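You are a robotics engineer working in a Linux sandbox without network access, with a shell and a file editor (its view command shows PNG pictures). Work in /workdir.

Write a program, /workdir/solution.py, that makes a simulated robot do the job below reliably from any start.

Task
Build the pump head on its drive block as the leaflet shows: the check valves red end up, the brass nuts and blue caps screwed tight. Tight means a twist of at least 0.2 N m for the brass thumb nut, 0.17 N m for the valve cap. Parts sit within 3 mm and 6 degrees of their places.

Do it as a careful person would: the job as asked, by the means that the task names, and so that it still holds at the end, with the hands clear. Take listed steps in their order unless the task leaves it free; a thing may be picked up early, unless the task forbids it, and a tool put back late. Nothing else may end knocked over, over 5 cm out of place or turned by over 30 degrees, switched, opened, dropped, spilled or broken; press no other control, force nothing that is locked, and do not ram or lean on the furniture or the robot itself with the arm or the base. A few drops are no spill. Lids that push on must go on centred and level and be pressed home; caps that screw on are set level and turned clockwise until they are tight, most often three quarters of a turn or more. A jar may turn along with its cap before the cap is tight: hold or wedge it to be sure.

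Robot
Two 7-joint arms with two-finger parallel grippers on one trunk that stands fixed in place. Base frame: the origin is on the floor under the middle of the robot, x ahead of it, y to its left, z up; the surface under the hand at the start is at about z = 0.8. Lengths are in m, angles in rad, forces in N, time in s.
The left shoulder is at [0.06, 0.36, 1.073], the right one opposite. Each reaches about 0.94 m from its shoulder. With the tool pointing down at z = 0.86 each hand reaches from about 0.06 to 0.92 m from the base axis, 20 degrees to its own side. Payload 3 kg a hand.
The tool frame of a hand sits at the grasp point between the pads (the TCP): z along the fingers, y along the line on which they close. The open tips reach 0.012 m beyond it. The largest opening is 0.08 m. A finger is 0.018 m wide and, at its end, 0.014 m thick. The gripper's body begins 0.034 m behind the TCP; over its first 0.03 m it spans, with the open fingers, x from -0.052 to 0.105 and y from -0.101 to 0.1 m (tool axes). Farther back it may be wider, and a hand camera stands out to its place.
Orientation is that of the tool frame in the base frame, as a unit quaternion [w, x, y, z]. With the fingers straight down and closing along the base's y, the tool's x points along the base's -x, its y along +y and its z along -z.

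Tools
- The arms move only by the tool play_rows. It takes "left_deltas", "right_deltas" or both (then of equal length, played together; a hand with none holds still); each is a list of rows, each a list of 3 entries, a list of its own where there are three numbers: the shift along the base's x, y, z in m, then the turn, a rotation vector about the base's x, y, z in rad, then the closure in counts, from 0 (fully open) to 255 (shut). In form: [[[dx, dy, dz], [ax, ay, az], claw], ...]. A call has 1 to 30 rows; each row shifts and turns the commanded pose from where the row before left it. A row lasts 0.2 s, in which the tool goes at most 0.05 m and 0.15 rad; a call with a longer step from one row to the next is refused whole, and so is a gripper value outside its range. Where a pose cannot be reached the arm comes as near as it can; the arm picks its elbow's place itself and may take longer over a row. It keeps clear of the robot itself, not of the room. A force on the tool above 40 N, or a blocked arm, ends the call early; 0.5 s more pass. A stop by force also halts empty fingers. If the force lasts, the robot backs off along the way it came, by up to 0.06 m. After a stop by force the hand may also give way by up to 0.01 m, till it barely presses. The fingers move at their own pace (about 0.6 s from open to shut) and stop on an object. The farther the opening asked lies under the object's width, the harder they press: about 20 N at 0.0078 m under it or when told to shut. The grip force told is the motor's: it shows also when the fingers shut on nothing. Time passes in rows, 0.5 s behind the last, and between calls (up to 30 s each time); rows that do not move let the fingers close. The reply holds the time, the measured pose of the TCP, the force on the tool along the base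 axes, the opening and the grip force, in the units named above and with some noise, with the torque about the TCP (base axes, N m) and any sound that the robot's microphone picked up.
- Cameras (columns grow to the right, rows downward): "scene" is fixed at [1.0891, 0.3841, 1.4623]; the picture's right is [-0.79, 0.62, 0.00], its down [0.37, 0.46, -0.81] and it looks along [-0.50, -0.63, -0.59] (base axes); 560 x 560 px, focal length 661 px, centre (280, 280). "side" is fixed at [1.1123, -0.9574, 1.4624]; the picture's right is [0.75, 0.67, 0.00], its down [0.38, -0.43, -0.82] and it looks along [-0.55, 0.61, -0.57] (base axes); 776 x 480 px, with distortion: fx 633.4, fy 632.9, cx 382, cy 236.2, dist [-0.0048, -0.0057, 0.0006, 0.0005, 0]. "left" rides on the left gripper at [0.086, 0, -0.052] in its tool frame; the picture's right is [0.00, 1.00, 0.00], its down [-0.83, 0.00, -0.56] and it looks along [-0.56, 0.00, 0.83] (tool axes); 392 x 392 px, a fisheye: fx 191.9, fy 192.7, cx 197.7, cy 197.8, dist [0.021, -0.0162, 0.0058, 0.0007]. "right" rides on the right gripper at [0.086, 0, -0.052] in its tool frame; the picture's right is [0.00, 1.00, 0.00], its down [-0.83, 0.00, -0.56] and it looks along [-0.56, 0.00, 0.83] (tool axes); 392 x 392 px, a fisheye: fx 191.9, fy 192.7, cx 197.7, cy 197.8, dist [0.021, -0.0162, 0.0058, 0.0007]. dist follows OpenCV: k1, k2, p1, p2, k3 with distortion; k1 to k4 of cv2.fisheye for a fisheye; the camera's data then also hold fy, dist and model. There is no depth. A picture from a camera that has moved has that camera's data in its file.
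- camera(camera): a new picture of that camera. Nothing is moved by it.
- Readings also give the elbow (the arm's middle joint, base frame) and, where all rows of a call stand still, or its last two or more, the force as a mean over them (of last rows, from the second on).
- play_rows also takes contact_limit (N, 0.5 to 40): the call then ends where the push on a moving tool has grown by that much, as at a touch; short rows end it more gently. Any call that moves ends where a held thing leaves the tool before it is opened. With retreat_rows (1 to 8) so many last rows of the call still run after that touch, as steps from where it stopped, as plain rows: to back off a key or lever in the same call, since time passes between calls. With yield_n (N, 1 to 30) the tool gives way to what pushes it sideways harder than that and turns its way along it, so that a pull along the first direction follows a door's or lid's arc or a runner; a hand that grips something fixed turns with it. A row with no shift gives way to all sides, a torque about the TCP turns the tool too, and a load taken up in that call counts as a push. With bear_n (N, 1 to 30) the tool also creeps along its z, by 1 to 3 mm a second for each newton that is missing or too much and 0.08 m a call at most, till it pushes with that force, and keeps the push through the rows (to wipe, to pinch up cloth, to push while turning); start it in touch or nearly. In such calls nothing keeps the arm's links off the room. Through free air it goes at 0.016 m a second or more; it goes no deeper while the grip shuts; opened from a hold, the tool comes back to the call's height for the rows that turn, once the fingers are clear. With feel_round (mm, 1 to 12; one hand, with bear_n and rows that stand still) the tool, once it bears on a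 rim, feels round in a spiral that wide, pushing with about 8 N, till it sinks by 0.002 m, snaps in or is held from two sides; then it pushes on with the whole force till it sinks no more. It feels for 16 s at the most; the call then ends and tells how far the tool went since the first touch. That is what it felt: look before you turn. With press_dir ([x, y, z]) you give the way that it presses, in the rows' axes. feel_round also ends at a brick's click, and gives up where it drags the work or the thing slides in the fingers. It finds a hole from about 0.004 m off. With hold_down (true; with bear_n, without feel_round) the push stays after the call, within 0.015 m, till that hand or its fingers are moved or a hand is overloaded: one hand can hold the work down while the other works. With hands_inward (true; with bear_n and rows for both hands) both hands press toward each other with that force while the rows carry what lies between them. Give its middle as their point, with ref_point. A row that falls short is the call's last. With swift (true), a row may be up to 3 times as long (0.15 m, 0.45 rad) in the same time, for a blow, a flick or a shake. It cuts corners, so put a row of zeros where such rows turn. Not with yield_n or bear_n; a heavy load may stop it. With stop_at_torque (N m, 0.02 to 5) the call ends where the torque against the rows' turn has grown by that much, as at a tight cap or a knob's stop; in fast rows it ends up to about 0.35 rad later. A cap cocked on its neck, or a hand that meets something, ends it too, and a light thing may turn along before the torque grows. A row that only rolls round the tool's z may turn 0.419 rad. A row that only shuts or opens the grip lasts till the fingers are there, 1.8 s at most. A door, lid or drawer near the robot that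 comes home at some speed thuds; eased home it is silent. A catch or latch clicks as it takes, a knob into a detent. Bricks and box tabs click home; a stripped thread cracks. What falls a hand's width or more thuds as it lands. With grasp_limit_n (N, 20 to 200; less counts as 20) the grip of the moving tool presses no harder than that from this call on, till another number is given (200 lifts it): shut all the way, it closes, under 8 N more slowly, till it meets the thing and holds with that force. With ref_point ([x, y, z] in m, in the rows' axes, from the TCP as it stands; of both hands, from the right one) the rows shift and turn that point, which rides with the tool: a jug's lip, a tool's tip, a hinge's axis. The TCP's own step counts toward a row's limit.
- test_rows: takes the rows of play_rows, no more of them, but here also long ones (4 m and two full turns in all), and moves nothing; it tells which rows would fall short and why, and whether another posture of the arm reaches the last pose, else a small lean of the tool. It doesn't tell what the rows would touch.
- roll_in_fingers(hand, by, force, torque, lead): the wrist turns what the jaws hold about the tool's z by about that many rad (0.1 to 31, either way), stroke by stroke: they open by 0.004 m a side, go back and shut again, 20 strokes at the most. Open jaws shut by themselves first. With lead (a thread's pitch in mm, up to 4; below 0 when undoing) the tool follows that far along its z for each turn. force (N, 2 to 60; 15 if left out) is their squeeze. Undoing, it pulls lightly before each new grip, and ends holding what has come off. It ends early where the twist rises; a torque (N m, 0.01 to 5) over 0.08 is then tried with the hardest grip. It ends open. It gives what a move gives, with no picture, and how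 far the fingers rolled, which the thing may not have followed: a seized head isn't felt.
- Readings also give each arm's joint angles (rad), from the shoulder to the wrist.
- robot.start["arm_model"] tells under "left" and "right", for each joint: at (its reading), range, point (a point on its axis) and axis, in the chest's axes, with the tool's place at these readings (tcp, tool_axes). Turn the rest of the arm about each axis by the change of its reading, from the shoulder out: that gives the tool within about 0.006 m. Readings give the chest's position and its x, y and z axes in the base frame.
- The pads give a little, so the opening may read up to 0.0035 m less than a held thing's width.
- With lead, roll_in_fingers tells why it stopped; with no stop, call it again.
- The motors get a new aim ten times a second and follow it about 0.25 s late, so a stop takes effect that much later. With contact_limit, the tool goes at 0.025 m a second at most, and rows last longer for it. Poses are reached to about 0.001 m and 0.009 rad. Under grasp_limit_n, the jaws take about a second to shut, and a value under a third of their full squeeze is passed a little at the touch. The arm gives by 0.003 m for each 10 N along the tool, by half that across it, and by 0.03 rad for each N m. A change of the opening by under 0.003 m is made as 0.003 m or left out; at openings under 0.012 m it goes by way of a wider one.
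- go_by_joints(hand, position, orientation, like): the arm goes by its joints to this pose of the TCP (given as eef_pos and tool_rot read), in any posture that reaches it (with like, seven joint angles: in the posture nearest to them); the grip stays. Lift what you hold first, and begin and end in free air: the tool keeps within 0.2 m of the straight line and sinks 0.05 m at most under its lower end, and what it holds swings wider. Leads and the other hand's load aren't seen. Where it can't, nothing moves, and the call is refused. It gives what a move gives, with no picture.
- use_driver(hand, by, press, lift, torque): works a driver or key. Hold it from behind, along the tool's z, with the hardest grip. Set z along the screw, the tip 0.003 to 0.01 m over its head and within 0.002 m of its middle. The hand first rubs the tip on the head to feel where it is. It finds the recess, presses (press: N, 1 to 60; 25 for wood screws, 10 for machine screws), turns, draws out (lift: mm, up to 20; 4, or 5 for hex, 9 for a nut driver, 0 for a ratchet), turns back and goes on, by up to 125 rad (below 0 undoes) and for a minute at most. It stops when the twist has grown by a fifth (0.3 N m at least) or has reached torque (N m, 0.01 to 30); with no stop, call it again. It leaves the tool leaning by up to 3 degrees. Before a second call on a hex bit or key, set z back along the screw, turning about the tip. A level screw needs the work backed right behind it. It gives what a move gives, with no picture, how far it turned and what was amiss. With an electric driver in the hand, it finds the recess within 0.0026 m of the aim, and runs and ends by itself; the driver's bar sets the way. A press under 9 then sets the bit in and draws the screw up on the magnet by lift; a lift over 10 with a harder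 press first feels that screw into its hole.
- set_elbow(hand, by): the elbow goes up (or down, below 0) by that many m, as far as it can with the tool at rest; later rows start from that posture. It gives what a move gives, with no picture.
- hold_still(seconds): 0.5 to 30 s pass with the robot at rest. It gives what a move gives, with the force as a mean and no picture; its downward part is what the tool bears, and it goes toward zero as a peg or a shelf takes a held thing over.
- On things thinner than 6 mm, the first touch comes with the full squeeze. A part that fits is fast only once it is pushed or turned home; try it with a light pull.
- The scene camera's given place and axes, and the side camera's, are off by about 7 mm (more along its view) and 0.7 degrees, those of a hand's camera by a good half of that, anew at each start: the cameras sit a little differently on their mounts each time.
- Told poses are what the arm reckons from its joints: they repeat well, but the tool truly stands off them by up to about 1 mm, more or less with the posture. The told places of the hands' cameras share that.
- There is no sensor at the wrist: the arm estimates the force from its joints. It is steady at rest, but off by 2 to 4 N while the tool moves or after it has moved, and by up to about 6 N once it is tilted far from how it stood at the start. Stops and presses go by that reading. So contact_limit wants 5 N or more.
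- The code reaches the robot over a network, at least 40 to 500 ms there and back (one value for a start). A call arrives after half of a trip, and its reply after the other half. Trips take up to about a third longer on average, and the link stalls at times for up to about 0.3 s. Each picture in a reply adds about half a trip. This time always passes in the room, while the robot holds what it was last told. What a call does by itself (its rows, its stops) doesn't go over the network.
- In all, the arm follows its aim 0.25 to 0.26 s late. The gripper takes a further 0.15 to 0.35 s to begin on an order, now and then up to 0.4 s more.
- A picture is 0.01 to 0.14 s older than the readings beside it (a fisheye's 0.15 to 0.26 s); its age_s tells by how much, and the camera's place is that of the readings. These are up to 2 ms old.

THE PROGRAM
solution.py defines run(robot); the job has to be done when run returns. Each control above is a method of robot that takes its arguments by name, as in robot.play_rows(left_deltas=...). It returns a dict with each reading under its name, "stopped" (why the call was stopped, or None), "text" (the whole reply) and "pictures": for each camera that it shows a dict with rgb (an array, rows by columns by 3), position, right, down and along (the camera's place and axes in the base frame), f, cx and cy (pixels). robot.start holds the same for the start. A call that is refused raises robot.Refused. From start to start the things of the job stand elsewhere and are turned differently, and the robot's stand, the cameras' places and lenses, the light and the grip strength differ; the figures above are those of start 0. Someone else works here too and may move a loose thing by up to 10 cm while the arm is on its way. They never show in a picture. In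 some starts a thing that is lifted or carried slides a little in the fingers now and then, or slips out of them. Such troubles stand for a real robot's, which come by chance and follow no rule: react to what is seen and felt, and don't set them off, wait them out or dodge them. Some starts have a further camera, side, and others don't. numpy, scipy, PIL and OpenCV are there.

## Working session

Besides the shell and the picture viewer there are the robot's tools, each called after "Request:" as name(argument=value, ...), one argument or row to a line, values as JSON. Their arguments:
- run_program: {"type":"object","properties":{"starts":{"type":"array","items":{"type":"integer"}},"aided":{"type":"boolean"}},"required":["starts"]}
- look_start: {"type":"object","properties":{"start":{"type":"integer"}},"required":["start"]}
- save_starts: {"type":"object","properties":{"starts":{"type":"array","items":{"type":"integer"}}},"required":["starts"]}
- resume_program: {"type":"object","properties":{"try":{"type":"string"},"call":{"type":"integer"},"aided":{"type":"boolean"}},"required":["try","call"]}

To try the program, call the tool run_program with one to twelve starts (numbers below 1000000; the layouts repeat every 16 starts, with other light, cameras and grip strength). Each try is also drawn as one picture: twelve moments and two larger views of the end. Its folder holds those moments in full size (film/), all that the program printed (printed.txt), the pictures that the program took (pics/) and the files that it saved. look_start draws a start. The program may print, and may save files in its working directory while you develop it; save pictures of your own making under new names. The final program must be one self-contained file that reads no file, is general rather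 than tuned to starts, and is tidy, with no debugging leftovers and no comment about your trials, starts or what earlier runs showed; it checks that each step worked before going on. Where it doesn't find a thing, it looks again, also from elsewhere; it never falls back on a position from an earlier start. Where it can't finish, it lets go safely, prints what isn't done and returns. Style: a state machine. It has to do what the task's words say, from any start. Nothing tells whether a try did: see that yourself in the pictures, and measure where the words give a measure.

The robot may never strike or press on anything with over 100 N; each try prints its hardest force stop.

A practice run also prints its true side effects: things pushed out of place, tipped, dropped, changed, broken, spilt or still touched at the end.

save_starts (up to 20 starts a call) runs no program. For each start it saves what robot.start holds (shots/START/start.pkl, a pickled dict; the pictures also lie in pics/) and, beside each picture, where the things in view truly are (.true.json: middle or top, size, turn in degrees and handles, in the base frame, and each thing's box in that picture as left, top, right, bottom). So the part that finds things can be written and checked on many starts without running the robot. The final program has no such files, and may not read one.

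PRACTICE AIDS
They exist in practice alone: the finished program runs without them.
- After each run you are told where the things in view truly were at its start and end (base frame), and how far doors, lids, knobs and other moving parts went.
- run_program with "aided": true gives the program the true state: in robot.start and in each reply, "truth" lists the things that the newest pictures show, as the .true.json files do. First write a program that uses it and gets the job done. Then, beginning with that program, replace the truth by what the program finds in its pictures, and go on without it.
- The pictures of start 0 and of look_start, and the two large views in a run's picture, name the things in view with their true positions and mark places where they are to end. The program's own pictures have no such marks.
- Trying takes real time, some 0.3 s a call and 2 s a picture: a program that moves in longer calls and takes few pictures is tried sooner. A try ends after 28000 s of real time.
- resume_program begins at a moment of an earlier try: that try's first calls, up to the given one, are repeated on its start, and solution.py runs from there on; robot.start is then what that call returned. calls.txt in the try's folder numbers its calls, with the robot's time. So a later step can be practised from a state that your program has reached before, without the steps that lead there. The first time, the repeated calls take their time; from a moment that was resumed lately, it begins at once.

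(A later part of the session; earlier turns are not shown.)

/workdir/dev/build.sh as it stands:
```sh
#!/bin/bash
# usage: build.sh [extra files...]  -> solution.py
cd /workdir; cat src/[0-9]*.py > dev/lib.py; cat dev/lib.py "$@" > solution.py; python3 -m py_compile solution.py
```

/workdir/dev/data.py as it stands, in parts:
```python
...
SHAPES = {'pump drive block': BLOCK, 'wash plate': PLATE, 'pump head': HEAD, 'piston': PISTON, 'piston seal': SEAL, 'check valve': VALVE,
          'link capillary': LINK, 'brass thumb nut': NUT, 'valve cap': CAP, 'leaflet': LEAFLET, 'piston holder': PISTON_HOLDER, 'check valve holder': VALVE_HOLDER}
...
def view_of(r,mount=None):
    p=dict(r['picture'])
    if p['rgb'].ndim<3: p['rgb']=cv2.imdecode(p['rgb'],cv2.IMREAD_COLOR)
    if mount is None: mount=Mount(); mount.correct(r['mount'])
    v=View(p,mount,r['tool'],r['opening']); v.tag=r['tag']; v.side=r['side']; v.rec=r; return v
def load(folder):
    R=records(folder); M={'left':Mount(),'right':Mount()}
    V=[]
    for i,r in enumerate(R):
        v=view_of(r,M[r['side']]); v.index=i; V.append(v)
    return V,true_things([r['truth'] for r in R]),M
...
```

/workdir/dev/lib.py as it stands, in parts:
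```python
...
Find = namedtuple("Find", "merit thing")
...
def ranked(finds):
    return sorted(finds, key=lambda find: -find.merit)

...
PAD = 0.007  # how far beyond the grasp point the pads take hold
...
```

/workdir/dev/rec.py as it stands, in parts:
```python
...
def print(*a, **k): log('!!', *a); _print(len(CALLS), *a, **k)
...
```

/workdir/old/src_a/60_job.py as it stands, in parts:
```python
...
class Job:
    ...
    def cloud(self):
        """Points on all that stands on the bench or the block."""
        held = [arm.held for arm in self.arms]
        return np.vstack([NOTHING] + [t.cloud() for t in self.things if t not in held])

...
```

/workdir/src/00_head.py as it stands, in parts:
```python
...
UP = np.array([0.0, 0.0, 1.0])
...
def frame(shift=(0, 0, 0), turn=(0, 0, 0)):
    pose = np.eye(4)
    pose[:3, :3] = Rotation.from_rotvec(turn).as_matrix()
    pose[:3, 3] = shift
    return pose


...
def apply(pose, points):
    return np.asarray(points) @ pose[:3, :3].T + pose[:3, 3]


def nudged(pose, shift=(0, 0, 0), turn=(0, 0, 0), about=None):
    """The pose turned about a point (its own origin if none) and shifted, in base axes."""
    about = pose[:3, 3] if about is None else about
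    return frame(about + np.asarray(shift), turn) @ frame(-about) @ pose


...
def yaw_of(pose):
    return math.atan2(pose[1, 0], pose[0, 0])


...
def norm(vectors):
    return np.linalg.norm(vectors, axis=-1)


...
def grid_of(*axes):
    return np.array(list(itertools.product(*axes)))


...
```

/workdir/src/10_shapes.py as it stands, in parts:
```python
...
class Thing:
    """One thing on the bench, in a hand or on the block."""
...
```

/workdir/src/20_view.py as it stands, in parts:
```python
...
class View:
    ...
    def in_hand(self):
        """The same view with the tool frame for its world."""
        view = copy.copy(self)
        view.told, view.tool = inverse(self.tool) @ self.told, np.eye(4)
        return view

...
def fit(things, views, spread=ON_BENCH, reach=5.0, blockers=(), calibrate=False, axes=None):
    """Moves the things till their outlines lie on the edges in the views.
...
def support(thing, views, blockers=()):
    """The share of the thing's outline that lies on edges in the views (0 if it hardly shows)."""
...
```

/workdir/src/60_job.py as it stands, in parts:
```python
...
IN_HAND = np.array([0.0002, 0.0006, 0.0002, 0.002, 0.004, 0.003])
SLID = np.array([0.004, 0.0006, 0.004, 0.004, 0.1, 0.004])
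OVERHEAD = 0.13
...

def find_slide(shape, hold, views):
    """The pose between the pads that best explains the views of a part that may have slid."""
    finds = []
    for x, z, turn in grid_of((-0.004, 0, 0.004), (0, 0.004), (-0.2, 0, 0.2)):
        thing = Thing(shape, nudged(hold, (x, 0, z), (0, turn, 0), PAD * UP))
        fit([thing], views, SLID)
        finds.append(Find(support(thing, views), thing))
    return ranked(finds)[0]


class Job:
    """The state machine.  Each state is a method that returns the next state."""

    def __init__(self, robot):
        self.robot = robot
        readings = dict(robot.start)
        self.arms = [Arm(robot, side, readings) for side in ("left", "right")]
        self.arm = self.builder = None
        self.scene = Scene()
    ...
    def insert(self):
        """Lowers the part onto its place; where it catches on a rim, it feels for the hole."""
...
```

```bash
cd /workdir; sed -n 330,600p src/60_job.py; cat dev/rec.py; cat dev/mock.py dev/blind.py dev/plans.py dev/data.py dev/calls.py
```

```text
        cloud = self.scene.cloud(part)
        views = self.views_about(raised(drag_way(arm, part, cloud)[0], 0.06))
        if not self.scene.measure(part, views):
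            return self.lose(part)
        first, *way = drag_way(arm, part, cloud)
        arm.open_to(0)
        arm.travel(raised(first, 0.015), self.obstacles())
        arm.press(12)
        sunk = arm.stance[2] - first[2]
        note("drag", first, way[-1], sunk, arm.push)
        arm.play([raised(stance, sunk) for stance in way for _ in range(2)])
        note("dragged", arm.push)
        arm.rise(0.04)
        part.pose = nudged(part.pose, (way[-1] - first)[:3])
        self.lost_at = part.middle
        self.tries += 2
        return self.search

    # States: making way for the elbow

    def leaflet_offset(self):
        if self.leaflet_home is None:
            return 0.0
        return norm((self.scene.leaflet.pose - self.leaflet_home)[:2, 3])

    def locate_leaflet(self):
        leaflet = self.scene.leaflet
        inward = -math.copysign(1, leaflet.middle[1])
        views = [view for x, y, z in ((0.08, 0.2, -0.1), (0.08, 0.05, -0.1), (0.0, 0.2, 0.0))
                 for view in self.look_at(leaflet.middle + (x, inward * y, z), distance=0.33)]
        note("views", views)
        leaflet.pose = find_leaflet(views, around(leaflet.middle, 0.35)).pose

    def slide_leaflet(self, offset):
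        """Pinches the leaflet's inner edge, and slides it along the bench to an offset from home."""
        leaflet = self.scene.leaflet
        self.use(self.nearest_arm(leaflet.middle))
        arm = self.arm
        arm.open_wide(self.obstacles())
        self.locate_leaflet()
        if self.leaflet_home is None:
            self.leaflet_home = leaflet.pose
        first, *way = leaflet_way(arm, leaflet, self.leaflet_home, offset, self.scene.cloud(leaflet))
        arm.open_to(PINCH_OPENING)
        arm.travel(backed(first, 0.05), self.obstacles())
        if arm.feel_toward(first, 0.005) < 0.004:
            arm.open_to(0)
            hold = inverse(arm.pose) @ leaflet.pose
            note("pinch", first, arm.opening, arm.reading("force"))
            stop = arm.play(way, contact_limit=14)
            note("slid", stop, arm.opening, arm.reading("force"))
            leaflet.pose = arm.pose @ hold
            arm.open_to(PINCH_OPENING)
        arm.glide(arm.line_to(backed(arm.stance, 0.05), 0.01))
        self.locate_leaflet()
        note("leaflet at", leaflet, self.leaflet_offset())

    def move_leaflet(self):
        """Slides the leaflet aside, for the elbow can't stretch over it."""
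        self.slide_leaflet(ASIDE)
        self.tries += 1
        return self.plan

    def return_leaflet(self):
        """Slides the leaflet back to where it stood."""
        self.slide_leaflet(0.0)
        self.tries += 2
        return self.choose

    # States: fitting a part

    def carry(self):
        """Brings the part over its place, and measures the place from there."""
        self.turn = next(self.ways_to_fit(self.arm.hold, 0.0), None)
        if self.turn is None:
            raise Trouble("the hand has no room at the block")
        height = max(OVERHEAD, self.fitting.entry + 0.022)
        views = self.views_about(self.holding_at(self.place_at(height, self.turn)))
        return self.insert if self.measure_place(views) else self.lose(self.scene.block)

    def measure_place(self, views):
        """Refines the poses of the block and of the part that the present one sits on."""
        if not self.scene.measure(self.scene.block, views):
            return False
        if self.base().fitted:
            self.scene.measure(self.base(), views, ON_BLOCK)
        return True

    def insert(self):
        """Lowers the part onto its place; where it catches on a rim, it feels for the hole."""
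        arm, fitting = self.arm, self.fitting
        over, home = (self.holding_at(self.place_at(height, self.turn))
                      for height in (fitting.entry + 0.004, fitting.stop))
        if arm.feel_toward(over, 0.005) > 0.004:
            raise Trouble("something is in the way over the block")
        arm.settle(over)
        view = self.look()
        note("over", self.scene.block, view)
        arm.feel_toward(home, 0.003)
        note("insert", self.foot_height(), arm.push)
        for attempt in range(4):
            if self.foot_height() < fitting.stop + 0.0018 and (attempt or not fitting.pitch):
                break
            if attempt == 3:
                raise Trouble(f"the {self.part.shape.name} does not go in")
            arm.feel_round()
            note("felt", self.foot_height(), arm.push)
        self.twists = 0
        return self.screw if fitting.pitch else self.let_go

    def screw(self):
        """Turns the part down its thread, stroke by stroke, and half a turn against its seat."""
        arm, fitting, part = self.arm, self.fitting, self.part
        opening, gripped = fitting.width + 0.007, arm.held is part
        arm.held, part.fitted = None, True
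        x, y, z = arm.pose[:3, 3] if gripped else apply(part.pose, (0, 0, fitting.grip))
        lowest = self.place_at(fitting.seat)[2, 3] + fitting.grip
        drop = fitting.stop - fitting.seat if gripped else max(0.0, z - lowest)
        to_turn = math.tau * (drop / fitting.pitch + 0.6)
        low, high = clear_sector(arm, stance_at((x, y, z), arm.stance[3]), drop, self.scene.cloud(part), opening)
        note("sector", low, high, x, y, z)
        if high - low < 0.4:
            raise Trouble(f"the hand has no room to turn the {part.shape.name}")
        while to_turn > 0:
            if not gripped:
                arm.open_to(opening)
                arm.roll_to(stance_at((x, y, z), high))
                arm.open_to(0)
                if abs(arm.opening - fitting.width) > 0.0035:
                    raise Trouble(f"the {part.shape.name} is not on its thread")
            angle = np.clip(-arm.turn_to(low), 0, max(to_turn, 0.5))
            sink = np.clip(z - lowest, 0, fitting.pitch * angle / math.tau)
            arm.roll_by(-angle, -sink)
            gripped, z, to_turn = False, z - sink, to_turn - angle
            note("stroke", arm.push)
        part.pose = upright(x, y, lowest - fitting.grip)
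        arm.open_to(opening)
        return self.tighten

    def bear_on_top(self, yaw, force):
        """Presses the finger tips on the part's top.  Returns how far it stands over its seat."""
        arm, fitting = self.arm, self.fitting
        top = top_of(fitting.shape.painted, self.place_at(fitting.seat)) + TIPS
        over = stance_at((*self.part.pose[:2, 3], top + fitting.stop - fitting.seat + 0.002), yaw)
        arm.rise(max(0.0, over[2] - arm.stance[2]))
        arm.roll_to(over)
        arm.open_to(fitting.tips)
        arm.settle(over)
        arm.press(force)
        return arm.pose[2, 3] - top

    def tighten(self):
        """Twists the part tight under the finger tips, which pass on more than the pads do."""
        arm, fitting = self.arm, self.fitting
        low, high = clear_sector(arm, arm.stance, 0.0, self.scene.cloud(self.part), fitting.width + 0.007)
        proud = self.bear_on_top(high, 26)
        end = max(low, high - 1.4)
        felt = arm.roll_by(arm.turn_to(end), step=0.07, stop_at_torque=fitting.twist + 0.03)
        note("twist", proud, arm.push, felt)
        if felt:
            arm.press(26)
            arm.roll_by(arm.turn_to(end), step=0.07)
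        note("twisted", arm.push)
        arm.rise(0.02)
        self.twists += 1
        self.part.pose = nudged(self.part.pose, proud * UP)
        self.part.tight = felt and proud < 0.0015
        if self.part.tight or self.twists == MOST_TWISTS:
            return self.inspect
        return self.screw

    def let_go(self):
        self.arm.release(self.fitting.width + 0.009)
        self.part.pose, self.part.fitted = self.place_at(self.fitting.seat, self.turn), True
        if self.fitting.tips:
            return self.push_home
        self.arm.rise(0.03)
        return self.inspect

    def push_home(self):
        """Presses both plugs of the link into the caps."""
        proud = self.bear_on_top(self.arm.stance[3], 15)
        note("push", proud, self.arm.push)
        for force in (22, 29, 35):
            self.arm.press(force)
            note("push", self.arm.pose[2, 3], self.arm.push)
        self.arm.rise(0.04)
        return self.inspect

    def inspect(self):
        """Checks by sight that the part sits at its place."""
        self.use(self.builder)
        arm, fitting, part = self.arm, self.fitting, self.part
        arm.open_wide(self.obstacles())
        over = self.place_at(fitting.seat + fitting.grip + 0.05)[:3, 3]
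        views = self.views_about(stance_at(over, arm.stance[3]))
        if not self.measure_place(views):
            return self.lose(self.scene.block)
        part.pose = seat = self.place_at(fitting.seat, self.turn)
        if not self.scene.measure(part, views, SEATED):
            part.fitted = False
            return self.lose(part)
        note("seated", (part.pose - seat)[:3, 3])
        if fitting.pitch and not part.tight and self.twists < MOST_TWISTS:
            return self.screw
        self.steps.pop(0)
        self.part, self.tries = None, 0
        return self.choose

    # States: trouble, and the end

    def recover(self):
        """Gets the hand clear after a setback, puts down what it holds, and looks again."""
        for arm in self.arms:
            arm.aim = arm.pose
        if self.builder is None:
            return self.survey
        arm = self.arm
        if arm.held and arm.grips:
            self.spot = self.find_spot(arm, arm.stance)
            if self.spot is None:
                raise Trouble(f"there is no room to put the {arm.held.shape.name} down")
            return self.set_down
        self.back_off()
        if self.part is None:
            return self.sweep
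        self.lost_at = self.part.middle
        return self.search

    def back_off(self):
        """Lets go of what the fingers grip, and lifts the hand."""
        arm = self.arm
        arm.held = None
        if arm.grips:
            arm.open_to(arm.opening + 0.009)
        arm.rise(arm.lifted(arm.stance, min(arm.stance[2] + 0.05, HIGH))[2] - arm.stance[2])

    def finish(self):
        """Takes the hands away, and tells what is not done."""
        arm = self.arm = self.arm or self.arms[0]
        try:
            if arm.held and arm.grips:
                arm.feel_toward(raised(arm.stance, BENCH - arm.lowest_point(arm.stance)))
            self.back_off()
            self.park(arm)
        except (Trouble, self.robot.Refused) as trouble:
            print(f"finish: {trouble}")
        for fitting, _ in self.steps:
            print(f"not done: a {fitting.shape.name} is not fitted")
        for thing in self.scene.all_of(NUT) + self.scene.all_of(CAP):
            if thing.fitted and not thing.tight:
                print(f"not done: a {thing.shape.name} was not felt to be tight")
        if not self.steps:
            print("all parts are fitted")


def run(robot):
    Job(robot).run()


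import pickle, traceback, time as _time
np.set_printoptions(precision=4, suppress=True, linewidth=160)
REC, CALLS, LOG = [], [], []
_look, _call = Arm.look, Arm.call
def _rec_call(self, control, **arguments):
    reply = _call(self, control, **arguments)
    CALLS.append(dict(side=self.side, control=control, args=arguments, aim=self.aim.copy(), pose=self.pose,
                      held=(self.held.shape.name, self.hold.copy()) if self.held else None,
                      reply={k: v for k, v in reply.items() if k not in ('pictures',)}, tag=getattr(Arm, 'tag', '')))
    if control == 'camera':
        picture = dict(reply["pictures"][self.side])
        picture['rgb'] = cv2.imencode('.png', np.ascontiguousarray(picture['rgb']), [cv2.IMWRITE_PNG_COMPRESSION, 1])[1]
        REC.append(dict(side=self.side, picture=picture, tool=self.pose, opening=self.opening, tag=getattr(Arm, 'tag', ''),
                    truth=reply.get('truth'), mount=self.mount.error.copy(), time=self.readings['time_s'], call=len(CALLS),
                    held=(self.held.shape.name, self.hold.copy()) if self.held else None,
                    q=self.reading('joint angles'), elbow=self.reading('elbow')))
    return reply
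def _rec_look(self, *a, **k):
    view = _look(self, *a, **k); view.index = len(REC) - 1
    return view
Arm.look, Arm.call = _rec_look, _rec_call
def save_rec():
    for i in range(0, len(REC), 80): pickle.dump(REC[i:i + 80], open(f'rec{i // 80}.pkl', 'wb'))
    pickle.dump(CALLS, open('calls.pkl', 'wb')); open('log.txt', 'w').write('\n'.join(LOG) + '\n')

SHAPES = {'pump drive block': BLOCK, 'wash plate': PLATE, 'pump head': HEAD, 'piston': PISTON, 'piston seal': SEAL, 'check valve': VALVE,
          'link capillary': LINK, 'brass thumb nut': NUT, 'valve cap': CAP, 'leaflet': LEAFLET, 'piston holder': PISTON_HOLDER, 'check valve holder': VALVE_HOLDER}
def true_things(lists):
    out = {}
    for L in lists:
        for t in L or []:
            if t['name'] in SHAPES:
                out[(t['name'], round(t['centre'][0], 2), round(t['centre'][1], 2))] = Thing(SHAPES[t['name']], upright(*t['centre'][:2], t['foot_top_z'][0], math.radians(t['yaw'])))
    return list(out.values())

def _truth_of(thing):
    T = [t for t in (CALLS[-1]['reply'].get('truth') or [] if CALLS else []) if SHAPES.get(t['name']) is thing.shape]
    if not T: return ''
    t = min(T, key=lambda t: norm(np.subtract(t['centre'], thing.middle)))
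    return f"<true {((np.subtract(t['centre'], thing.middle)) * 1e3).round(1)} z{t['foot_top_z'][0]} yaw{t['yaw']:.0f} tilt{t['tilt']}>"
def _fmt(x):
    if isinstance(x, Thing): return f"{x.shape.name}@{x.pose[:3, 3]}/{math.degrees(yaw_of(x.pose)):.1f}"
    if isinstance(x, Shape): return x.name
    if isinstance(x, View): return f"#{x.index}"
    if isinstance(x, Find): return f"{x.merit:.2f}{x.thing.middle[:2].round(3)}"
    if isinstance(x, list): return '[' + ' '.join(map(_fmt, x[:6])) + ']'
    if isinstance(x, float): return f'{x:.4f}'
    return str(x)
JOB = [None]
def log(*a): LOG.append(f"{len(CALLS):4d} " + ' '.join(map(_fmt, a)))
def note(kind, *a):
    j = JOB[0]
    if kind == 'measure':
        thing, found, merit, views = a
        log('  measure', thing.shape, ((found.pose - thing.pose)[:3, 3] * 1e3).round(1), f'merit {merit:.2f}', views[-4:], _truth_of(found))
    elif kind == 'hold':
        kept, views = a
        log('  hold', ((kept.pose - j.arm.hold)[:3, 3] * 1e3).round(2), f'sup {support(kept, views):.2f}', f'w {j.arm.opening}', views, _truth_of(j.part))
    elif kind == 'slide':
        merit, slid, kept, views = a
        log('    slide', f'{merit:.2f}', ((slid.middle - kept.middle) * 1e3).round(1), np.degrees(turn_between(kept.pose, slid.pose)).round(1))
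    elif kind in ('between', 'over'):
        log('  ' + kind, f'sup {support(a[0], [a[1]], j.scene.things):.2f}', a[1], _truth_of(a[0]))
    elif kind == 'calibrate':
        log('  calibrate', *a, [(m.error * 1e3).round(1) for m in {v.mount for v in a[2]}], _truth_of(a[1]))
    else: log('  ' + kind, *a, _truth_of(j.part) if j.part else '')
_print = print
def print(*a, **k): log('!!', *a); _print(len(CALLS), *a, **k)
def _wrap(name):
    f = getattr(Job, name)
    def g(self):
        Arm.tag = name; JOB[0] = self
        extra = ''
        if name in ('approach', 'set_down') and self.grasp: extra = f"{self.grasp.arm.side} {self.grasp.stance.round(3)} spot {None if self.spot is None else self.spot[:2, 3].round(3)}"
        log(name.upper(), f"t{self.arms[0].readings['time_s']:.0f}", self.part or '', extra)
        return f(self)
    g.__name__ = name; setattr(Job, name, g)
for _n in STATES if 'STATES' in globals() else [n for n in 'survey calibrate sweep search plan approach pick set_down drag carry insert screw tighten let_go push_home inspect recover finish move_leaflet return_leaflet review stand_up'.split() if hasattr(Job, n)]: _wrap(_n)
_run = run
def run(robot):
    try:
        _run(robot)
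    finally:
        save_rec()
"""kinematic stand-in for the robot, to catch plain bugs before a real run"""
import pickle, json, glob, numpy as np, sys
from scipy.spatial.transform import Rotation as Rot
class Mock:
    class Refused(Exception): pass
    def __init__(s,n):
        s.start=pickle.load(open(f'/workdir/shots/{n}/start.pkl','rb'))
        s.start['truth']=[t for f in glob.glob(f'/workdir/shots/{n}/pics/*.true.json') for t in json.load(open(f))['things']]
        s.r={k:v for k,v in s.start.items() if k not in('pictures','arm_model','truth')}; s.calls=0; s.job=None
    def play_rows(s,**k):
        s.calls+=1
        if s.calls>2200: raise TimeoutError
        for h in('left','right'):
            rows=k.get(h+'_deltas')
            if not rows: continue
            assert 1<=len(rows)<=30; json.dumps(k)
            p=np.array(s.r[h+'_eef_pos']); R=Rot.from_quat(np.roll(s.r[h+'_tool_rot'],-1))
            for d,a,c in rows:
                assert np.linalg.norm(d)<=.05 and (np.linalg.norm(a)<=.15 or np.linalg.norm(a)<=.41 and np.linalg.norm(a[:2])<.02),(d,a)
                p=p+d; R=Rot.from_rotvec(a)*R
            s.r[h+'_eef_pos']=p.tolist(); s.r[h+'_tool_rot']=np.roll(R.as_quat(),1).tolist(); s.r[h+'_grip_width']=.08*(1-c/255); s.r['time_s']+=.2*len(rows)+.7
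            j=s.job(); s.r[h+'_gripper_force']=0
            if c==255 and j.part and j.grasp and j.steps: s.r[h+'_grip_width']=j.grasp.width; s.r[h+'_gripper_force']=20
            s.r[h+'_force']=[0,0,40 if sys._getframe(4).f_code.co_name=='press' else 0]
            if s.r[h+'_force'][2]: s.r[h+'_eef_pos'][2]-=.006
        return dict(s.r,pictures={},text='',stopped='the torque' if 'stop_at_torque' in k else None)
    def set_elbow(s,**k): return dict(s.r,pictures={},text='')
    def roll_in_fingers(s,**k): return dict(s.r,pictures={},text='')
    def test_rows(s,**k): return dict(text='every row is in reach')
    def hold_still(s,**k): return dict(s.r,pictures={},text='')
    def camera(s,camera):
        s.calls+=1; p=dict(s.start['pictures'][camera]); p['rgb']=p['rgb']*0
        R0=Rot.from_quat(np.roll(s.start[camera+'_tool_rot'],-1)); R=Rot.from_quat(np.roll(s.r[camera+'_tool_rot'],-1))*R0.inv()
        p['position']=R.apply(np.subtract(p['position'],s.start[camera+'_eef_pos']))+s.r[camera+'_eef_pos']
        for k in('right','down','along'): p[k]=R.apply(p[k])
        return dict(pictures={camera:p},stopped=None,text='',truth=s.start['truth'])
if __name__=='__main__':
    import runpy,time,os
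    os.makedirs('/tmp/mock',exist_ok=True); os.chdir('/tmp/mock')
    g=runpy.run_path('/workdir/solution.py')
    for n in map(int,sys.argv[1:]):
        m=Mock(n); t=time.time(); g['run'](m); print(n,'calls',m.calls,'sim',round(m.r['time_s']),'cpu',round(time.time()-t,1),len(g['REC'])); g['REC'].clear()
"""mock run of the motion logic: vision always agrees"""
import sys,os,time,io,contextlib,importlib.util,numpy as np
sys.path.insert(0,'/workdir/dev'); from mock import Mock
os.makedirs('/tmp/mock',exist_ok=True); os.chdir('/tmp/mock')
spec=importlib.util.spec_from_file_location('sol','/workdir/solution.py'); S=importlib.util.module_from_spec(spec); spec.loader.exec_module(S)
S.fit=lambda *a,**k:None; S.support=S.rating=lambda *a,**k:1.0; S.Job.check_hold=lambda s,v:s.arm.hold; S.save_rec=lambda:None
S.Scene.measure=lambda *a,**k:True; S.Scene.calibrate=lambda *a,**k:True; S.Scene.take_stock=S.Scene.check_stock=lambda *a,**k:None
S.find_leaflet=lambda v,a:S.JOB[0].scene.leaflet
S.note=lambda k,*a: S.log('  ',k,*a) if k=='sector' else None
for n in map(int,sys.argv[1:]):
    m=Mock(n); m.job=lambda:S.JOB[0]; t=time.time(); out=io.StringIO()
    def landmarks(s,views):
        s.things=S.true_things([m.start['truth']])
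        if not s.all_of(S.LEAFLET): s.things.append(S.Thing(S.LEAFLET,S.upright(.974,.408,.8,-1.57)))
    S.Scene.find_landmarks=landmarks
    with contextlib.redirect_stdout(out):
        try: S.run(m)
        except TimeoutError: print('TIMEOUT')
    L=out.getvalue().splitlines()
    print(n,'calls',m.calls,'sim',round(m.r['time_s']),'cpu',round(time.time()-t,1),'pics',len(S.REC),'setdowns',sum('SET_DOWN' in l for l in S.LOG),'sectors',[round(float(l.split()[3])-float(l.split()[2]),1) for l in S.LOG if 'sector' in l])
    for l in L[:7]: print('    ',l[:170],flush=True)
    open(f'/tmp/mock/log{n}.txt','w').write('\n'.join(S.LOG))
    S.REC.clear(); S.CALLS.clear(); S.LOG.clear()
"""plans every part of a layout on its own, and the routes for it"""
import sys,os,time,importlib.util,numpy as np,math
sys.path.insert(0,'/workdir/dev'); from mock import Mock
spec=importlib.util.spec_from_file_location('sol','/workdir/solution.py'); S=importlib.util.module_from_spec(spec); spec.loader.exec_module(S)
S.note=lambda *a:None
def setup(n):
    m=Mock(n%16); j=S.Job(m); j.scene.things=S.true_things([m.start['truth']]); j.arm=j.arms[0]
    if not j.scene.all_of(S.LEAFLET): j.scene.things.append(S.Thing(S.LEAFLET,S.upright(.974,.408,.8,-1.57)))
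    j.builder=j.nearest_arm(j.scene.block.middle)
    return j
def plan_all(j,limit=99):
    out=[]
    while j.steps:
        j.part=None; j.choose(); t=time.time(); st=j.plan(); t=time.time()-t; g=j.grasp; p=j.part
        r=min(S.norm((p.middle-a.shoulder)[:2]) for a in j.arms); name=f"{p.shape.name.split()[-1]}({p.middle[0]:.2f},{p.middle[1]:.2f},r{r:.2f})"+(f' {t:.0f}s' if t>2 else '')
        if st.__name__=='move_leaflet':
            L=j.scene.leaflet; j.leaflet_home=L.pose; arm=j.nearest_arm(L.middle)
            try: w=S.leaflet_way(arm,L,L.pose,S.ASIDE,j.scene.cloud(L)); out.append(f"LEAFLET for {name} {w[0].round(2)}")
            except S.Trouble as e: out.append(f'**{e}')
            L.pose=S.leaflet_track(L.pose,S.ASIDE); continue
        if st.__name__!='approach': out.append(f"**{name} {st.__name__}"+('(nospot)' if g else ''))
        elif j.spot is not None: out.append(f"{name} {g.arm.side[0]} l{g.stance[4]:.2f}"+(f" ROLL{g.stance[5]:.2f}" if g.stance[5] else '')+f"->({j.spot[0,3]:.2f},{j.spot[1,3]:.2f})")
        elif g.stance[4]: out.append(f"{name} direct l{g.stance[4]:.2f}")
        p.pose=j.place_at(j.fitting.seat); p.fitted=True; j.steps.pop(0)
    if j.leaflet_home is not None:
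        L=j.scene.leaflet
        try: w=S.leaflet_way(j.nearest_arm(L.middle),L,j.leaflet_home,0,j.scene.cloud(L)); out.append(f"BACK {w[0].round(2)}")
        except S.Trouble as e: out.append(f'**back {e}')
    return out
if __name__=='__main__':
  for n in map(int,sys.argv[1:]):
    j=setup(n); t0=time.time(); out=plan_all(j)
    print(n,f'{time.time()-t0:.0f}s','; '.join(out),flush=True)
import sys,pickle,glob,json,cv2,numpy as np,math
sys.path.insert(0,'/workdir/dev')
from lib import *
from show import grid
import lib; lib.note=lambda *a: None
np.set_printoptions(precision=4,suppress=True,linewidth=170)
SHAPES = {'pump drive block': BLOCK, 'wash plate': PLATE, 'pump head': HEAD, 'piston': PISTON, 'piston seal': SEAL, 'check valve': VALVE,
          'link capillary': LINK, 'brass thumb nut': NUT, 'valve cap': CAP, 'leaflet': LEAFLET, 'piston holder': PISTON_HOLDER, 'check valve holder': VALVE_HOLDER}
def true_things(lists):
    out = {}
    for L in lists:
        for t in L or []:
            if t['name'] in SHAPES:
                out[(t['name'], round(t['centre'][0], 2), round(t['centre'][1], 2))] = Thing(SHAPES[t['name']], upright(*t['centre'][:2], t['foot_top_z'][0], math.radians(t['yaw'])))
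    return list(out.values())
def records(folder):
    R=[r for f in sorted(glob.glob(folder+'/rec*.pkl')) for r in pickle.load(open(f,'rb'))]
    return R
def view_of(r,mount=None):
    p=dict(r['picture'])
    if p['rgb'].ndim<3: p['rgb']=cv2.imdecode(p['rgb'],cv2.IMREAD_COLOR)
    if mount is None: mount=Mount(); mount.correct(r['mount'])
    v=View(p,mount,r['tool'],r['opening']); v.tag=r['tag']; v.side=r['side']; v.rec=r; return v
def load(folder):
    R=records(folder); M={'left':Mount(),'right':Mount()}
    V=[]
    for i,r in enumerate(R):
        v=view_of(r,M[r['side']]); v.index=i; V.append(v)
    return V,true_things([r['truth'] for r in R]),M
def bgr(v): return np.clip((v.picture.pixels*v.picture.gains)[...,::-1],0,255).astype(np.uint8).copy()
def draw(v,things,k=1,col=(0,0,255),im=None):
    if im is None: im=cv2.resize(bgr(v),None,fx=k,fy=k,interpolation=cv2.INTER_CUBIC)
    for t in things:
        P=apply(t.pose,t.shape.outline(apply(inverse(t.pose),v.eye))[0]); P=P[v.shows(P)]
        for u in (v.project(P)+.5)*k-.5: cv2.circle(im,(int(round(u[0]*4)),int(round(u[1]*4))),2,col,-1,shift=2)
    return im
def crop(v,things,centre,half=50,k=4,**kw):
    u=v.project(centre); x,y=[int(np.clip(c-half,0,392-2*half)) for c in u]
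    return draw(v,things,k,**kw)[y*k:(y+2*half)*k,x*k:(x+2*half)*k]
def calibrated(folder):
    V,T,M=load(folder); B=[t for t in T if t.shape is BLOCK][0]
    for side in M:
        b=Thing(BLOCK,B.pose.copy()); vs=[v for v in V if v.side==side and v.tag=='cal']; others=[t for t in T if t is not B]
        fit([b],vs,reach=9,blockers=others,calibrate=True); fit([b],vs,reach=3,blockers=others,calibrate=True)
    return V,T,M
FOLDERS=[f[:-8] for f in sorted(glob.glob('/workdir/runs/00[789]_start*/rec.pkl'))]
import sys; sys.path.insert(0,'/workdir/dev')
from data import *
np.set_printoptions(precision=3,suppress=True,linewidth=200)
C=pickle.load(open(sys.argv[1]+'/calls.pkl','rb')); a,b=int(sys.argv[2]),int(sys.argv[3]) if len(sys.argv)>3 else None
for i,c in list(enumerate(C))[a:b]:
    r=c['reply']; s=c['side']
    if c['control']=='camera': print(i,'look',c['tag']); continue
    if s+'_force' not in r: print(i,c['control'],r['text'][:200]); continue
    rows=c['args'].get(s+'_deltas',[])
    print(i,c['control'][:4],s[0],len(rows),{k:v for k,v in c['args'].items() if 'deltas' not in k and k!='hand'} or '',f"t{r['time_s']:.0f}",stance_of(c['pose']),'miss',((c['pose'][:3,3]-c['aim'][:3,3])*1e3).round(1),'F',r[s+'_force'],'w',r[s+'_grip_width'],'q',np.round(r[s+'_joint angles'],2) if len(sys.argv)>4 else '',(r['stopped'] or '')[:90])
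```

```bash
cd /workdir; cat dev/s1.py dev/s2.py; cat dev/h1.py; ls v | head -50; ls runs/024_start7; nproc; free -m
```

```text
import sys; sys.path.insert(0,'/workdir/dev')
from data import *
NAMES={s.name:s for s in SHAPES.values()}
# collect held views whose true hold is unchanged since the pick: (reference view, later views)
groups=[]
for s in (15,2,3,7,9,13):
    R=records(f'runs/024_start{s}'); g=None
    for i,r in enumerate(R):
        if r['held'] and r['tag']=='pick':
            g=dict(start=s,name=r['held'][0],hold=r['held'][1],before=R[i-1],recs=[r],idx=[i]); groups.append(g)
        elif r['held'] and g: g['recs'].append(r); g['idx'].append(i)
for g in groups:
    for r in g['recs']+[g['before']]: r['truth']=None
pickle.dump(groups,open('v/held.pkl','wb'))
import collections; print(collections.Counter(g['name'] for g in groups), sum(len(g['recs']) for g in groups))
import sys; sys.path.insert(0,'/workdir/dev')
from data import *
NAMES={s.name:s for s in SHAPES.values()}
G=pickle.load(open('v/held.pkl','rb'))
def scan(shape,hold,v,reach=22):
    t=Thing(shape,hold); m=Match(t,v,(),reach)
    gain=m.by_thing[:,2]; w=gain**2/ (gain**2).sum()
    zs=np.arange(-0.004,0.0121,0.00025)
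    return zs,np.array([ (m.pull(gain*z,0.6)[1]*w).sum() for z in zs])
for g in G:
    shape=NAMES[g['name']]; out=[]
    hold=g['recs'][1]['held'][1] if len(g['recs'])>1 else g['hold']
    hold=hold.copy(); y=hold[1,3]; hold=g['hold'].copy(); hold[1,3]=y
    for r,i in zip(g['recs'],g['idx']):
        v=view_of(r).in_hand()
        zs,s=scan(shape,hold,v)
        near=np.abs(zs)<=0.001
        a=s[near].argmax(); b=s[~near].argmax()
        out.append(f"{zs[near][a]*1e3:+.1f}:{s[near][a]:.2f}|{zs[~near][b]*1e3:+.0f}:{s[~near][b]:.2f}")
    print(g['start'],g['name'][-6:],' '.join(out))
import sys; sys.path.insert(0,'/workdir/dev')
from data import *
R=records(sys.argv[1]); NAMES={s.name:s for s in SHAPES.values()}
ims=[]; seen={}
for i,r in enumerate(R):
    if r['held']:
        name,hold=r['held']; seen[name]=seen.get(name,0)+1
        if seen[name] not in ((1,2,4,5,6) if name!='check valve' else (3,4,6,7,8)): continue
        v=view_of(r).in_hand(); t=Thing(NAMES[name],hold)
        half=70 if name in('wash plate','pump head') else 45
        im=crop(v,[t] if seen[name] in (1,3) else [],t.middle,half,4); im=cv2.resize(im,(270,270),interpolation=cv2.INTER_AREA)
        cv2.putText(im,f"{i} {r['tag']}",(3,14),0,.5,(0,255,255)); ims.append(im)
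while len(ims)%5: ims.append(ims[0]*0)
cv2.imwrite('/workdir/v/a.png',np.vstack([np.hstack(ims[i:i+5]) for i in range(0,len(ims),5)]))
a.png
a1.png
a2.png
b.png
held.pkl
high.png
sc0.png
sc1.png
sc2.png
sc3.png
calls.pkl
calls.txt
film
film.png
log.txt
pics
printed.txt
rec0.pkl
rec1.pkl
solution.py
2
               total        used        free      shared  buff/cache   available
Mem:            3984         343        3490          13         375        3640
Swap:              0           0           0
```

View /workdir/start0/pics/000_scene.png

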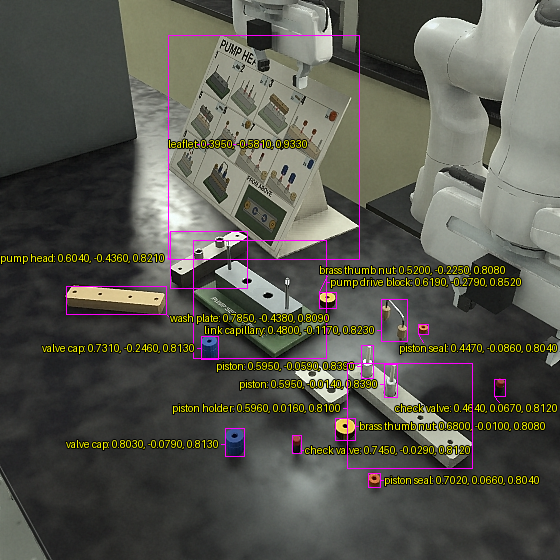

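```bash
cd /workdir; python3 - <<'E'
import re
s=open('src/60_job.py').read()
s=s.replace("SLID = np.array([0.004, 0.0006, 0.004, 0.004, 0.1, 0.004])","SLID = np.array([0.0003, 0.0006, 0.002, 0.002, 0.004, 0.003])\nSWUNG = np.array([0.0003, 0.0006, 0.002, 0.002, 0.05, 0.003])")
a=s.index("def find_slide"); b=s.index("class Job")
s=s[:a]+'''def find_slide(shape, hold, views):
    """The pose that best explains the views, of a part that may have slid down between the pads.

    A part that is not round may also have swung about them.
    """
    finds = []
    for by, swing in grid_of((0.002, 0.005, 0.008), (0,) if shape.is_round else (-0.12, 0, 0.12)):
        thing = Thing(shape, nudged(hold, -by * hold[:3, 2], (0, swing, 0), PAD * UP))
        fit([thing], views, SLID if shape.is_round else SWUNG, 4, axes=hold[:3, :3] @ frame(turn=-yaw_of(hold) * UP)[:3, :3] if False else None)
        finds.append(Find(support(thing, views), thing))
    return ranked(finds)[0]


'''.replace(", axes=hold[:3, :3] @ frame(turn=-yaw_of(hold) * UP)[:3, :3] if False else None","")+s[b:]
open('src/60_job.py','w').write(s)
E
dev/build.sh dev/rec.py
cat > dev/s3.py <<'E'
import sys; sys.path.insert(0,'/workdir/dev')
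from data import *
NAMES={s.name:s for s in SHAPES.values()}
G=pickle.load(open('v/held.pkl','rb'))
def check(shape,hold,v):
    kept=Thing(shape,hold); fit([kept],[v],IN_HAND,reach=3); s0=support(kept,[v])
    m,slid=find_slide(shape,hold,[v]); moved=norm(slid.cloud()-kept.cloud()).max()
    return s0,m,moved,(slid.middle-apply(hold,shape.middle))[2]
for g in G[::int(sys.argv[2])]:
    shape=NAMES[g['name']]; out=[]
    hold=g['recs'][1]['held'][1] if len(g['recs'])>1 else g['hold']
    y=hold[1,3]; hold=g['hold'].copy(); hold[1,3]=y
    hold=nudged(hold,(0,0,-float(sys.argv[1])*1e-3))
    for r,i in zip(g['recs'],g['idx']):
        s0,m,moved,dz=check(shape,hold,view_of(r).in_hand())
        out.append(f"{s0:.2f}>{m:.2f}({dz*1e3:+.1f}){'*' if m>s0+.1 and moved>.0015 else ' '}")
    print(g['start'],g['name'][-6:],' '.join(out[:7]))
E
export OMP_NUM_THREADS=1; timeout 500 python3 dev/s3.py 0 1; echo; timeout 200 python3 dev/s3.py 3 2
```

```text
15 piston 0.68>0.71(-0.5)  0.61>0.62(-0.2)  0.68>0.68(-0.1)  0.70>0.73(-0.5)  0.59>0.60(-0.4)  0.44>0.45(-0.5) 
15 piston 0.68>0.70(-0.6)  0.67>0.67(-0.4)  0.69>0.70(-0.2)  0.67>0.67(-0.0) 
15 piston 0.69>0.76(-0.9)  0.69>0.70(-0.8)  0.66>0.67(-0.7)  0.63>0.69(-1.1)  0.60>0.64(-1.0)  0.54>0.55(-0.7) 
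15  plate 0.84>0.84(-0.1)  0.77>0.77(+0.3)  0.79>0.79(+0.1)  0.81>0.80(+0.2)  0.82>0.82(+0.2)  0.68>0.68(+0.2) 
15 n seal 0.64>0.66(+1.5)  0.67>0.68(+0.8) 
15 n seal 0.69>0.68(-0.5)  0.56>0.58(-0.4)  0.56>0.55(-0.6)  0.55>0.55(-0.4)  0.57>0.53(-0.5)  0.30>0.30(-0.6) 
15 n seal 0.71>0.72(+0.6)  0.68>0.67(+0.1) 
15 n seal 0.64>0.65(-0.2)  0.55>0.55(-0.1)  0.60>0.60(-0.2)  0.57>0.57(-0.2)  0.62>0.62(-0.1)  0.31>0.30(-0.6) 
15 p head 0.73>0.74(+0.5)  0.69>0.70(+1.0)  0.69>0.69(+1.1)  0.72>0.73(+1.0)  0.73>0.73(+0.6)  0.68>0.69(+0.9) 
15 mb nut 0.82>0.82(-0.8)  0.80>0.80(-0.9)  0.77>0.77(-0.3)  0.78>0.78(-0.8) 
15 mb nut 0.68>0.68(+0.7)  0.60>0.59(+0.8) 
15 mb nut 0.78>0.78(-0.4)  0.75>0.75(-0.4)  0.77>0.77(-0.5)  0.76>0.75(-0.6)  0.73>0.74(-0.6)  0.75>0.75(-0.5) 
15  valve 0.53>0.52(-0.5)  0.50>0.50(-0.6) 
15  valve 0.54>0.54(-0.6)  0.50>0.51(-0.3)  0.52>0.52(+0.3)  0.46>0.45(-0.2)  0.47>0.50(-0.6)  0.36>0.41(+7.1)  0.65>0.66(-0.5) 
15  valve 0.68>0.71(+0.6)  0.64>0.65(+0.8) 
15  valve 0.57>0.58(-0.2)  0.52>0.51(-0.2)  0.54>0.49(-0.4)  0.48>0.49(+0.5)  0.44>0.47(+0.3)  0.41>0.43(+0.1)  0.58>0.58(-0.0) 
15  valve 0.25>0.64(+5.4)* 0.21>0.66(+5.1)*
15  valve 0.52>0.54(-0.7)  0.49>0.47(-0.2)  0.52>0.54(+0.1)  0.54>0.55(-0.5)  0.46>0.52(-0.4)  0.56>0.60(-0.3) 
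15  valve 0.35>0.69(+6.2)* 0.26>0.71(+5.8)*
2 piston 0.61>0.64(-1.0)  0.67>0.67(-0.1) 
2 piston 0.67>0.68(-0.5)  0.69>0.70(-0.6)  0.70>0.72(-0.6) 
2 piston 0.67>0.70(-0.7)  0.66>0.69(-0.7)  0.68>0.68(-0.7)  0.66>0.70(-0.9)  0.59>0.64(-0.9)  0.46>0.54(-1.7) 
2 piston 0.69>0.72(-0.8)  0.67>0.68(-0.5)  0.66>0.69(-0.8)  0.70>0.71(-0.8)  0.67>0.69(-1.1)  0.58>0.57(-1.3)  0.68>0.70(-1.3) 
3 piston 0.66>0.65(-0.5)  0.58>0.60(-0.4)  0.66>0.67(-0.3)  0.63>0.63(-0.3)  0.55>0.55(-0.3)  0.72>0.71(-0.3)  0.68>0.69(-0.5) 
3 piston 0.68>0.70(-0.6)  0.53>0.52(-0.7)  0.63>0.67(-0.9)  0.60>0.62(-0.7)  0.48>0.51(-0.8)  0.44>0.46(-0.6) 
3 piston 0.62>0.63(-0.1)  0.65>0.65(-0.0) 
3 piston 0.58>0.58(-0.5)  0.62>0.65(-0.7) 
3 piston 0.57>0.58(-0.4)  0.56>0.58(-0.6)  0.62>0.63(-0.4)  0.58>0.58(-0.5)  0.66>0.66(-0.5) 
3 piston 0.69>0.69(-0.3)  0.57>0.58(-0.4)  0.68>0.68(-0.2)  0.66>0.65(-0.4)  0.54>0.56(-0.8)  0.66>0.67(-0.5)  0.64>0.67(-0.6) 
3 piston 0.68>0.69(-0.7)  0.59>0.60(-0.5)  0.64>0.65(-0.3)  0.59>0.61(-0.6)  0.56>0.57(-0.7)  0.65>0.66(-0.5)  0.70>0.69(-0.3) 
3 piston 0.65>0.68(-0.8)  0.59>0.60(-0.5)  0.70>0.70(-0.1)  0.64>0.66(-0.6)  0.59>0.61(-0.8) 
7 piston 0.64>0.66(-0.7)  0.58>0.57(-0.9)  0.59>0.62(-0.6)  0.65>0.68(-0.5)  0.62>0.65(-0.9)  0.44>0.48(-1.0) 
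7 piston 0.59>0.64(-1.2) 
9 piston 0.65>0.66(-0.7) 
9 piston 0.66>0.67(-0.4)  0.66>0.66(-0.3)  0.57>0.58(-0.4)  0.64>0.64(-0.3)  0.59>0.59(-0.3)  0.46>0.52(+4.2) 
13 piston 0.69>0.69(+0.0)  0.68>0.67(+0.1)  0.68>0.68(+0.1) 
13 piston 0.65>0.67(-0.7)  0.64>0.68(-1.1)  0.62>0.64(-1.0)  0.59>0.61(-1.1)  0.58>0.59(-1.2)  0.50>0.52(-1.1)  0.60>0.39(+1.4) 
13 piston 0.68>0.69(-0.2)  0.59>0.58(-0.5) 
13 piston 0.64>0.65(-0.9)  0.58>0.60(-0.6) 
13 piston 0.63>0.64(-0.3)  0.65>0.71(-0.3) 
13 piston 0.65>0.67(-0.3)  0.57>0.58(-0.8) 

15 piston 0.56>0.70(+2.5)* 0.63>0.62(+2.8)  0.62>0.68(+2.9)  0.57>0.73(+2.5)* 0.54>0.65(+1.8)* 0.44>0.48(+1.8) 
15 piston 0.57>0.76(+2.1)* 0.60>0.70(+2.1)* 0.50>0.67(+2.3)* 0.61>0.69(+1.9)  0.57>0.66(+1.5)  0.42>0.55(+2.2)*
15 n seal 0.18>0.65(+4.5)* 0.13>0.68(+3.7)*
15 n seal 0.22>0.72(+3.6)* 0.21>0.69(+3.1)*
15 p head 0.55>0.74(+3.5)* 0.46>0.70(+4.0)* 0.44>0.69(+4.1)* 0.47>0.73(+4.0)* 0.49>0.73(+3.6)* 0.47>0.68(+3.8)*
15 mb nut 0.03>0.68(+3.7)* 0.10>0.59(+3.8)*
15  valve 0.16>0.53(+2.4)* 0.33>0.54(+2.4)*
15  valve 0.19>0.71(+4.0)* 0.27>0.67(+4.7)*
15  valve 0.24>0.64(+8.4)* 0.20>0.66(+8.0)*
15  valve 0.25>0.69(+9.2)* 0.43>0.71(+8.8)*
2 piston 0.55>0.68(+2.5)* 0.56>0.70(+2.4)* 0.61>0.72(+2.4)*
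2 piston 0.63>0.72(+2.2)  0.57>0.68(+2.3)* 0.61>0.69(+2.2)  0.61>0.71(+2.1)  0.59>0.69(+1.9)  0.54>0.57(+1.7)  0.68>0.70(+1.6) 
3 piston 0.58>0.70(+2.4)* 0.46>0.54(+2.2)  0.58>0.67(+2.1)  0.53>0.62(+2.3)  0.44>0.51(+2.2)  0.46>0.46(+2.4) 
3 piston 0.52>0.58(+2.5)  0.53>0.65(+2.3)*
3 piston 0.56>0.69(+2.7)* 0.49>0.58(+2.6)  0.54>0.68(+2.7)* 0.53>0.66(+2.5)* 0.40>0.56(+2.1)* 0.59>0.67(+2.5)  0.55>0.67(+2.4)*
3 piston 0.59>0.68(+2.1)  0.52>0.60(+2.4)  0.57>0.70(+2.9)* 0.52>0.66(+2.4)* 0.48>0.61(+2.1)*
7 piston 0.55>0.64(+1.8) 
9 piston 0.60>0.67(+2.6)  0.62>0.66(+2.6)  0.55>0.58(+2.6)  0.55>0.64(+2.6)  0.58>0.59(+2.7)  0.45>0.52(+7.2) 
13 piston 0.59>0.67(+2.2)  0.58>0.69(+1.8)* 0.58>0.65(+1.9)  0.61>0.61(+1.8)  0.58>0.60(+1.8)  0.50>0.52(+1.9)  0.56>0.59(+1.7) 
13 piston 0.55>0.65(+2.1)* 0.54>0.60(+2.4) 
13 piston 0.52>0.67(+2.7)* 0.52>0.58(+2.1) 
```

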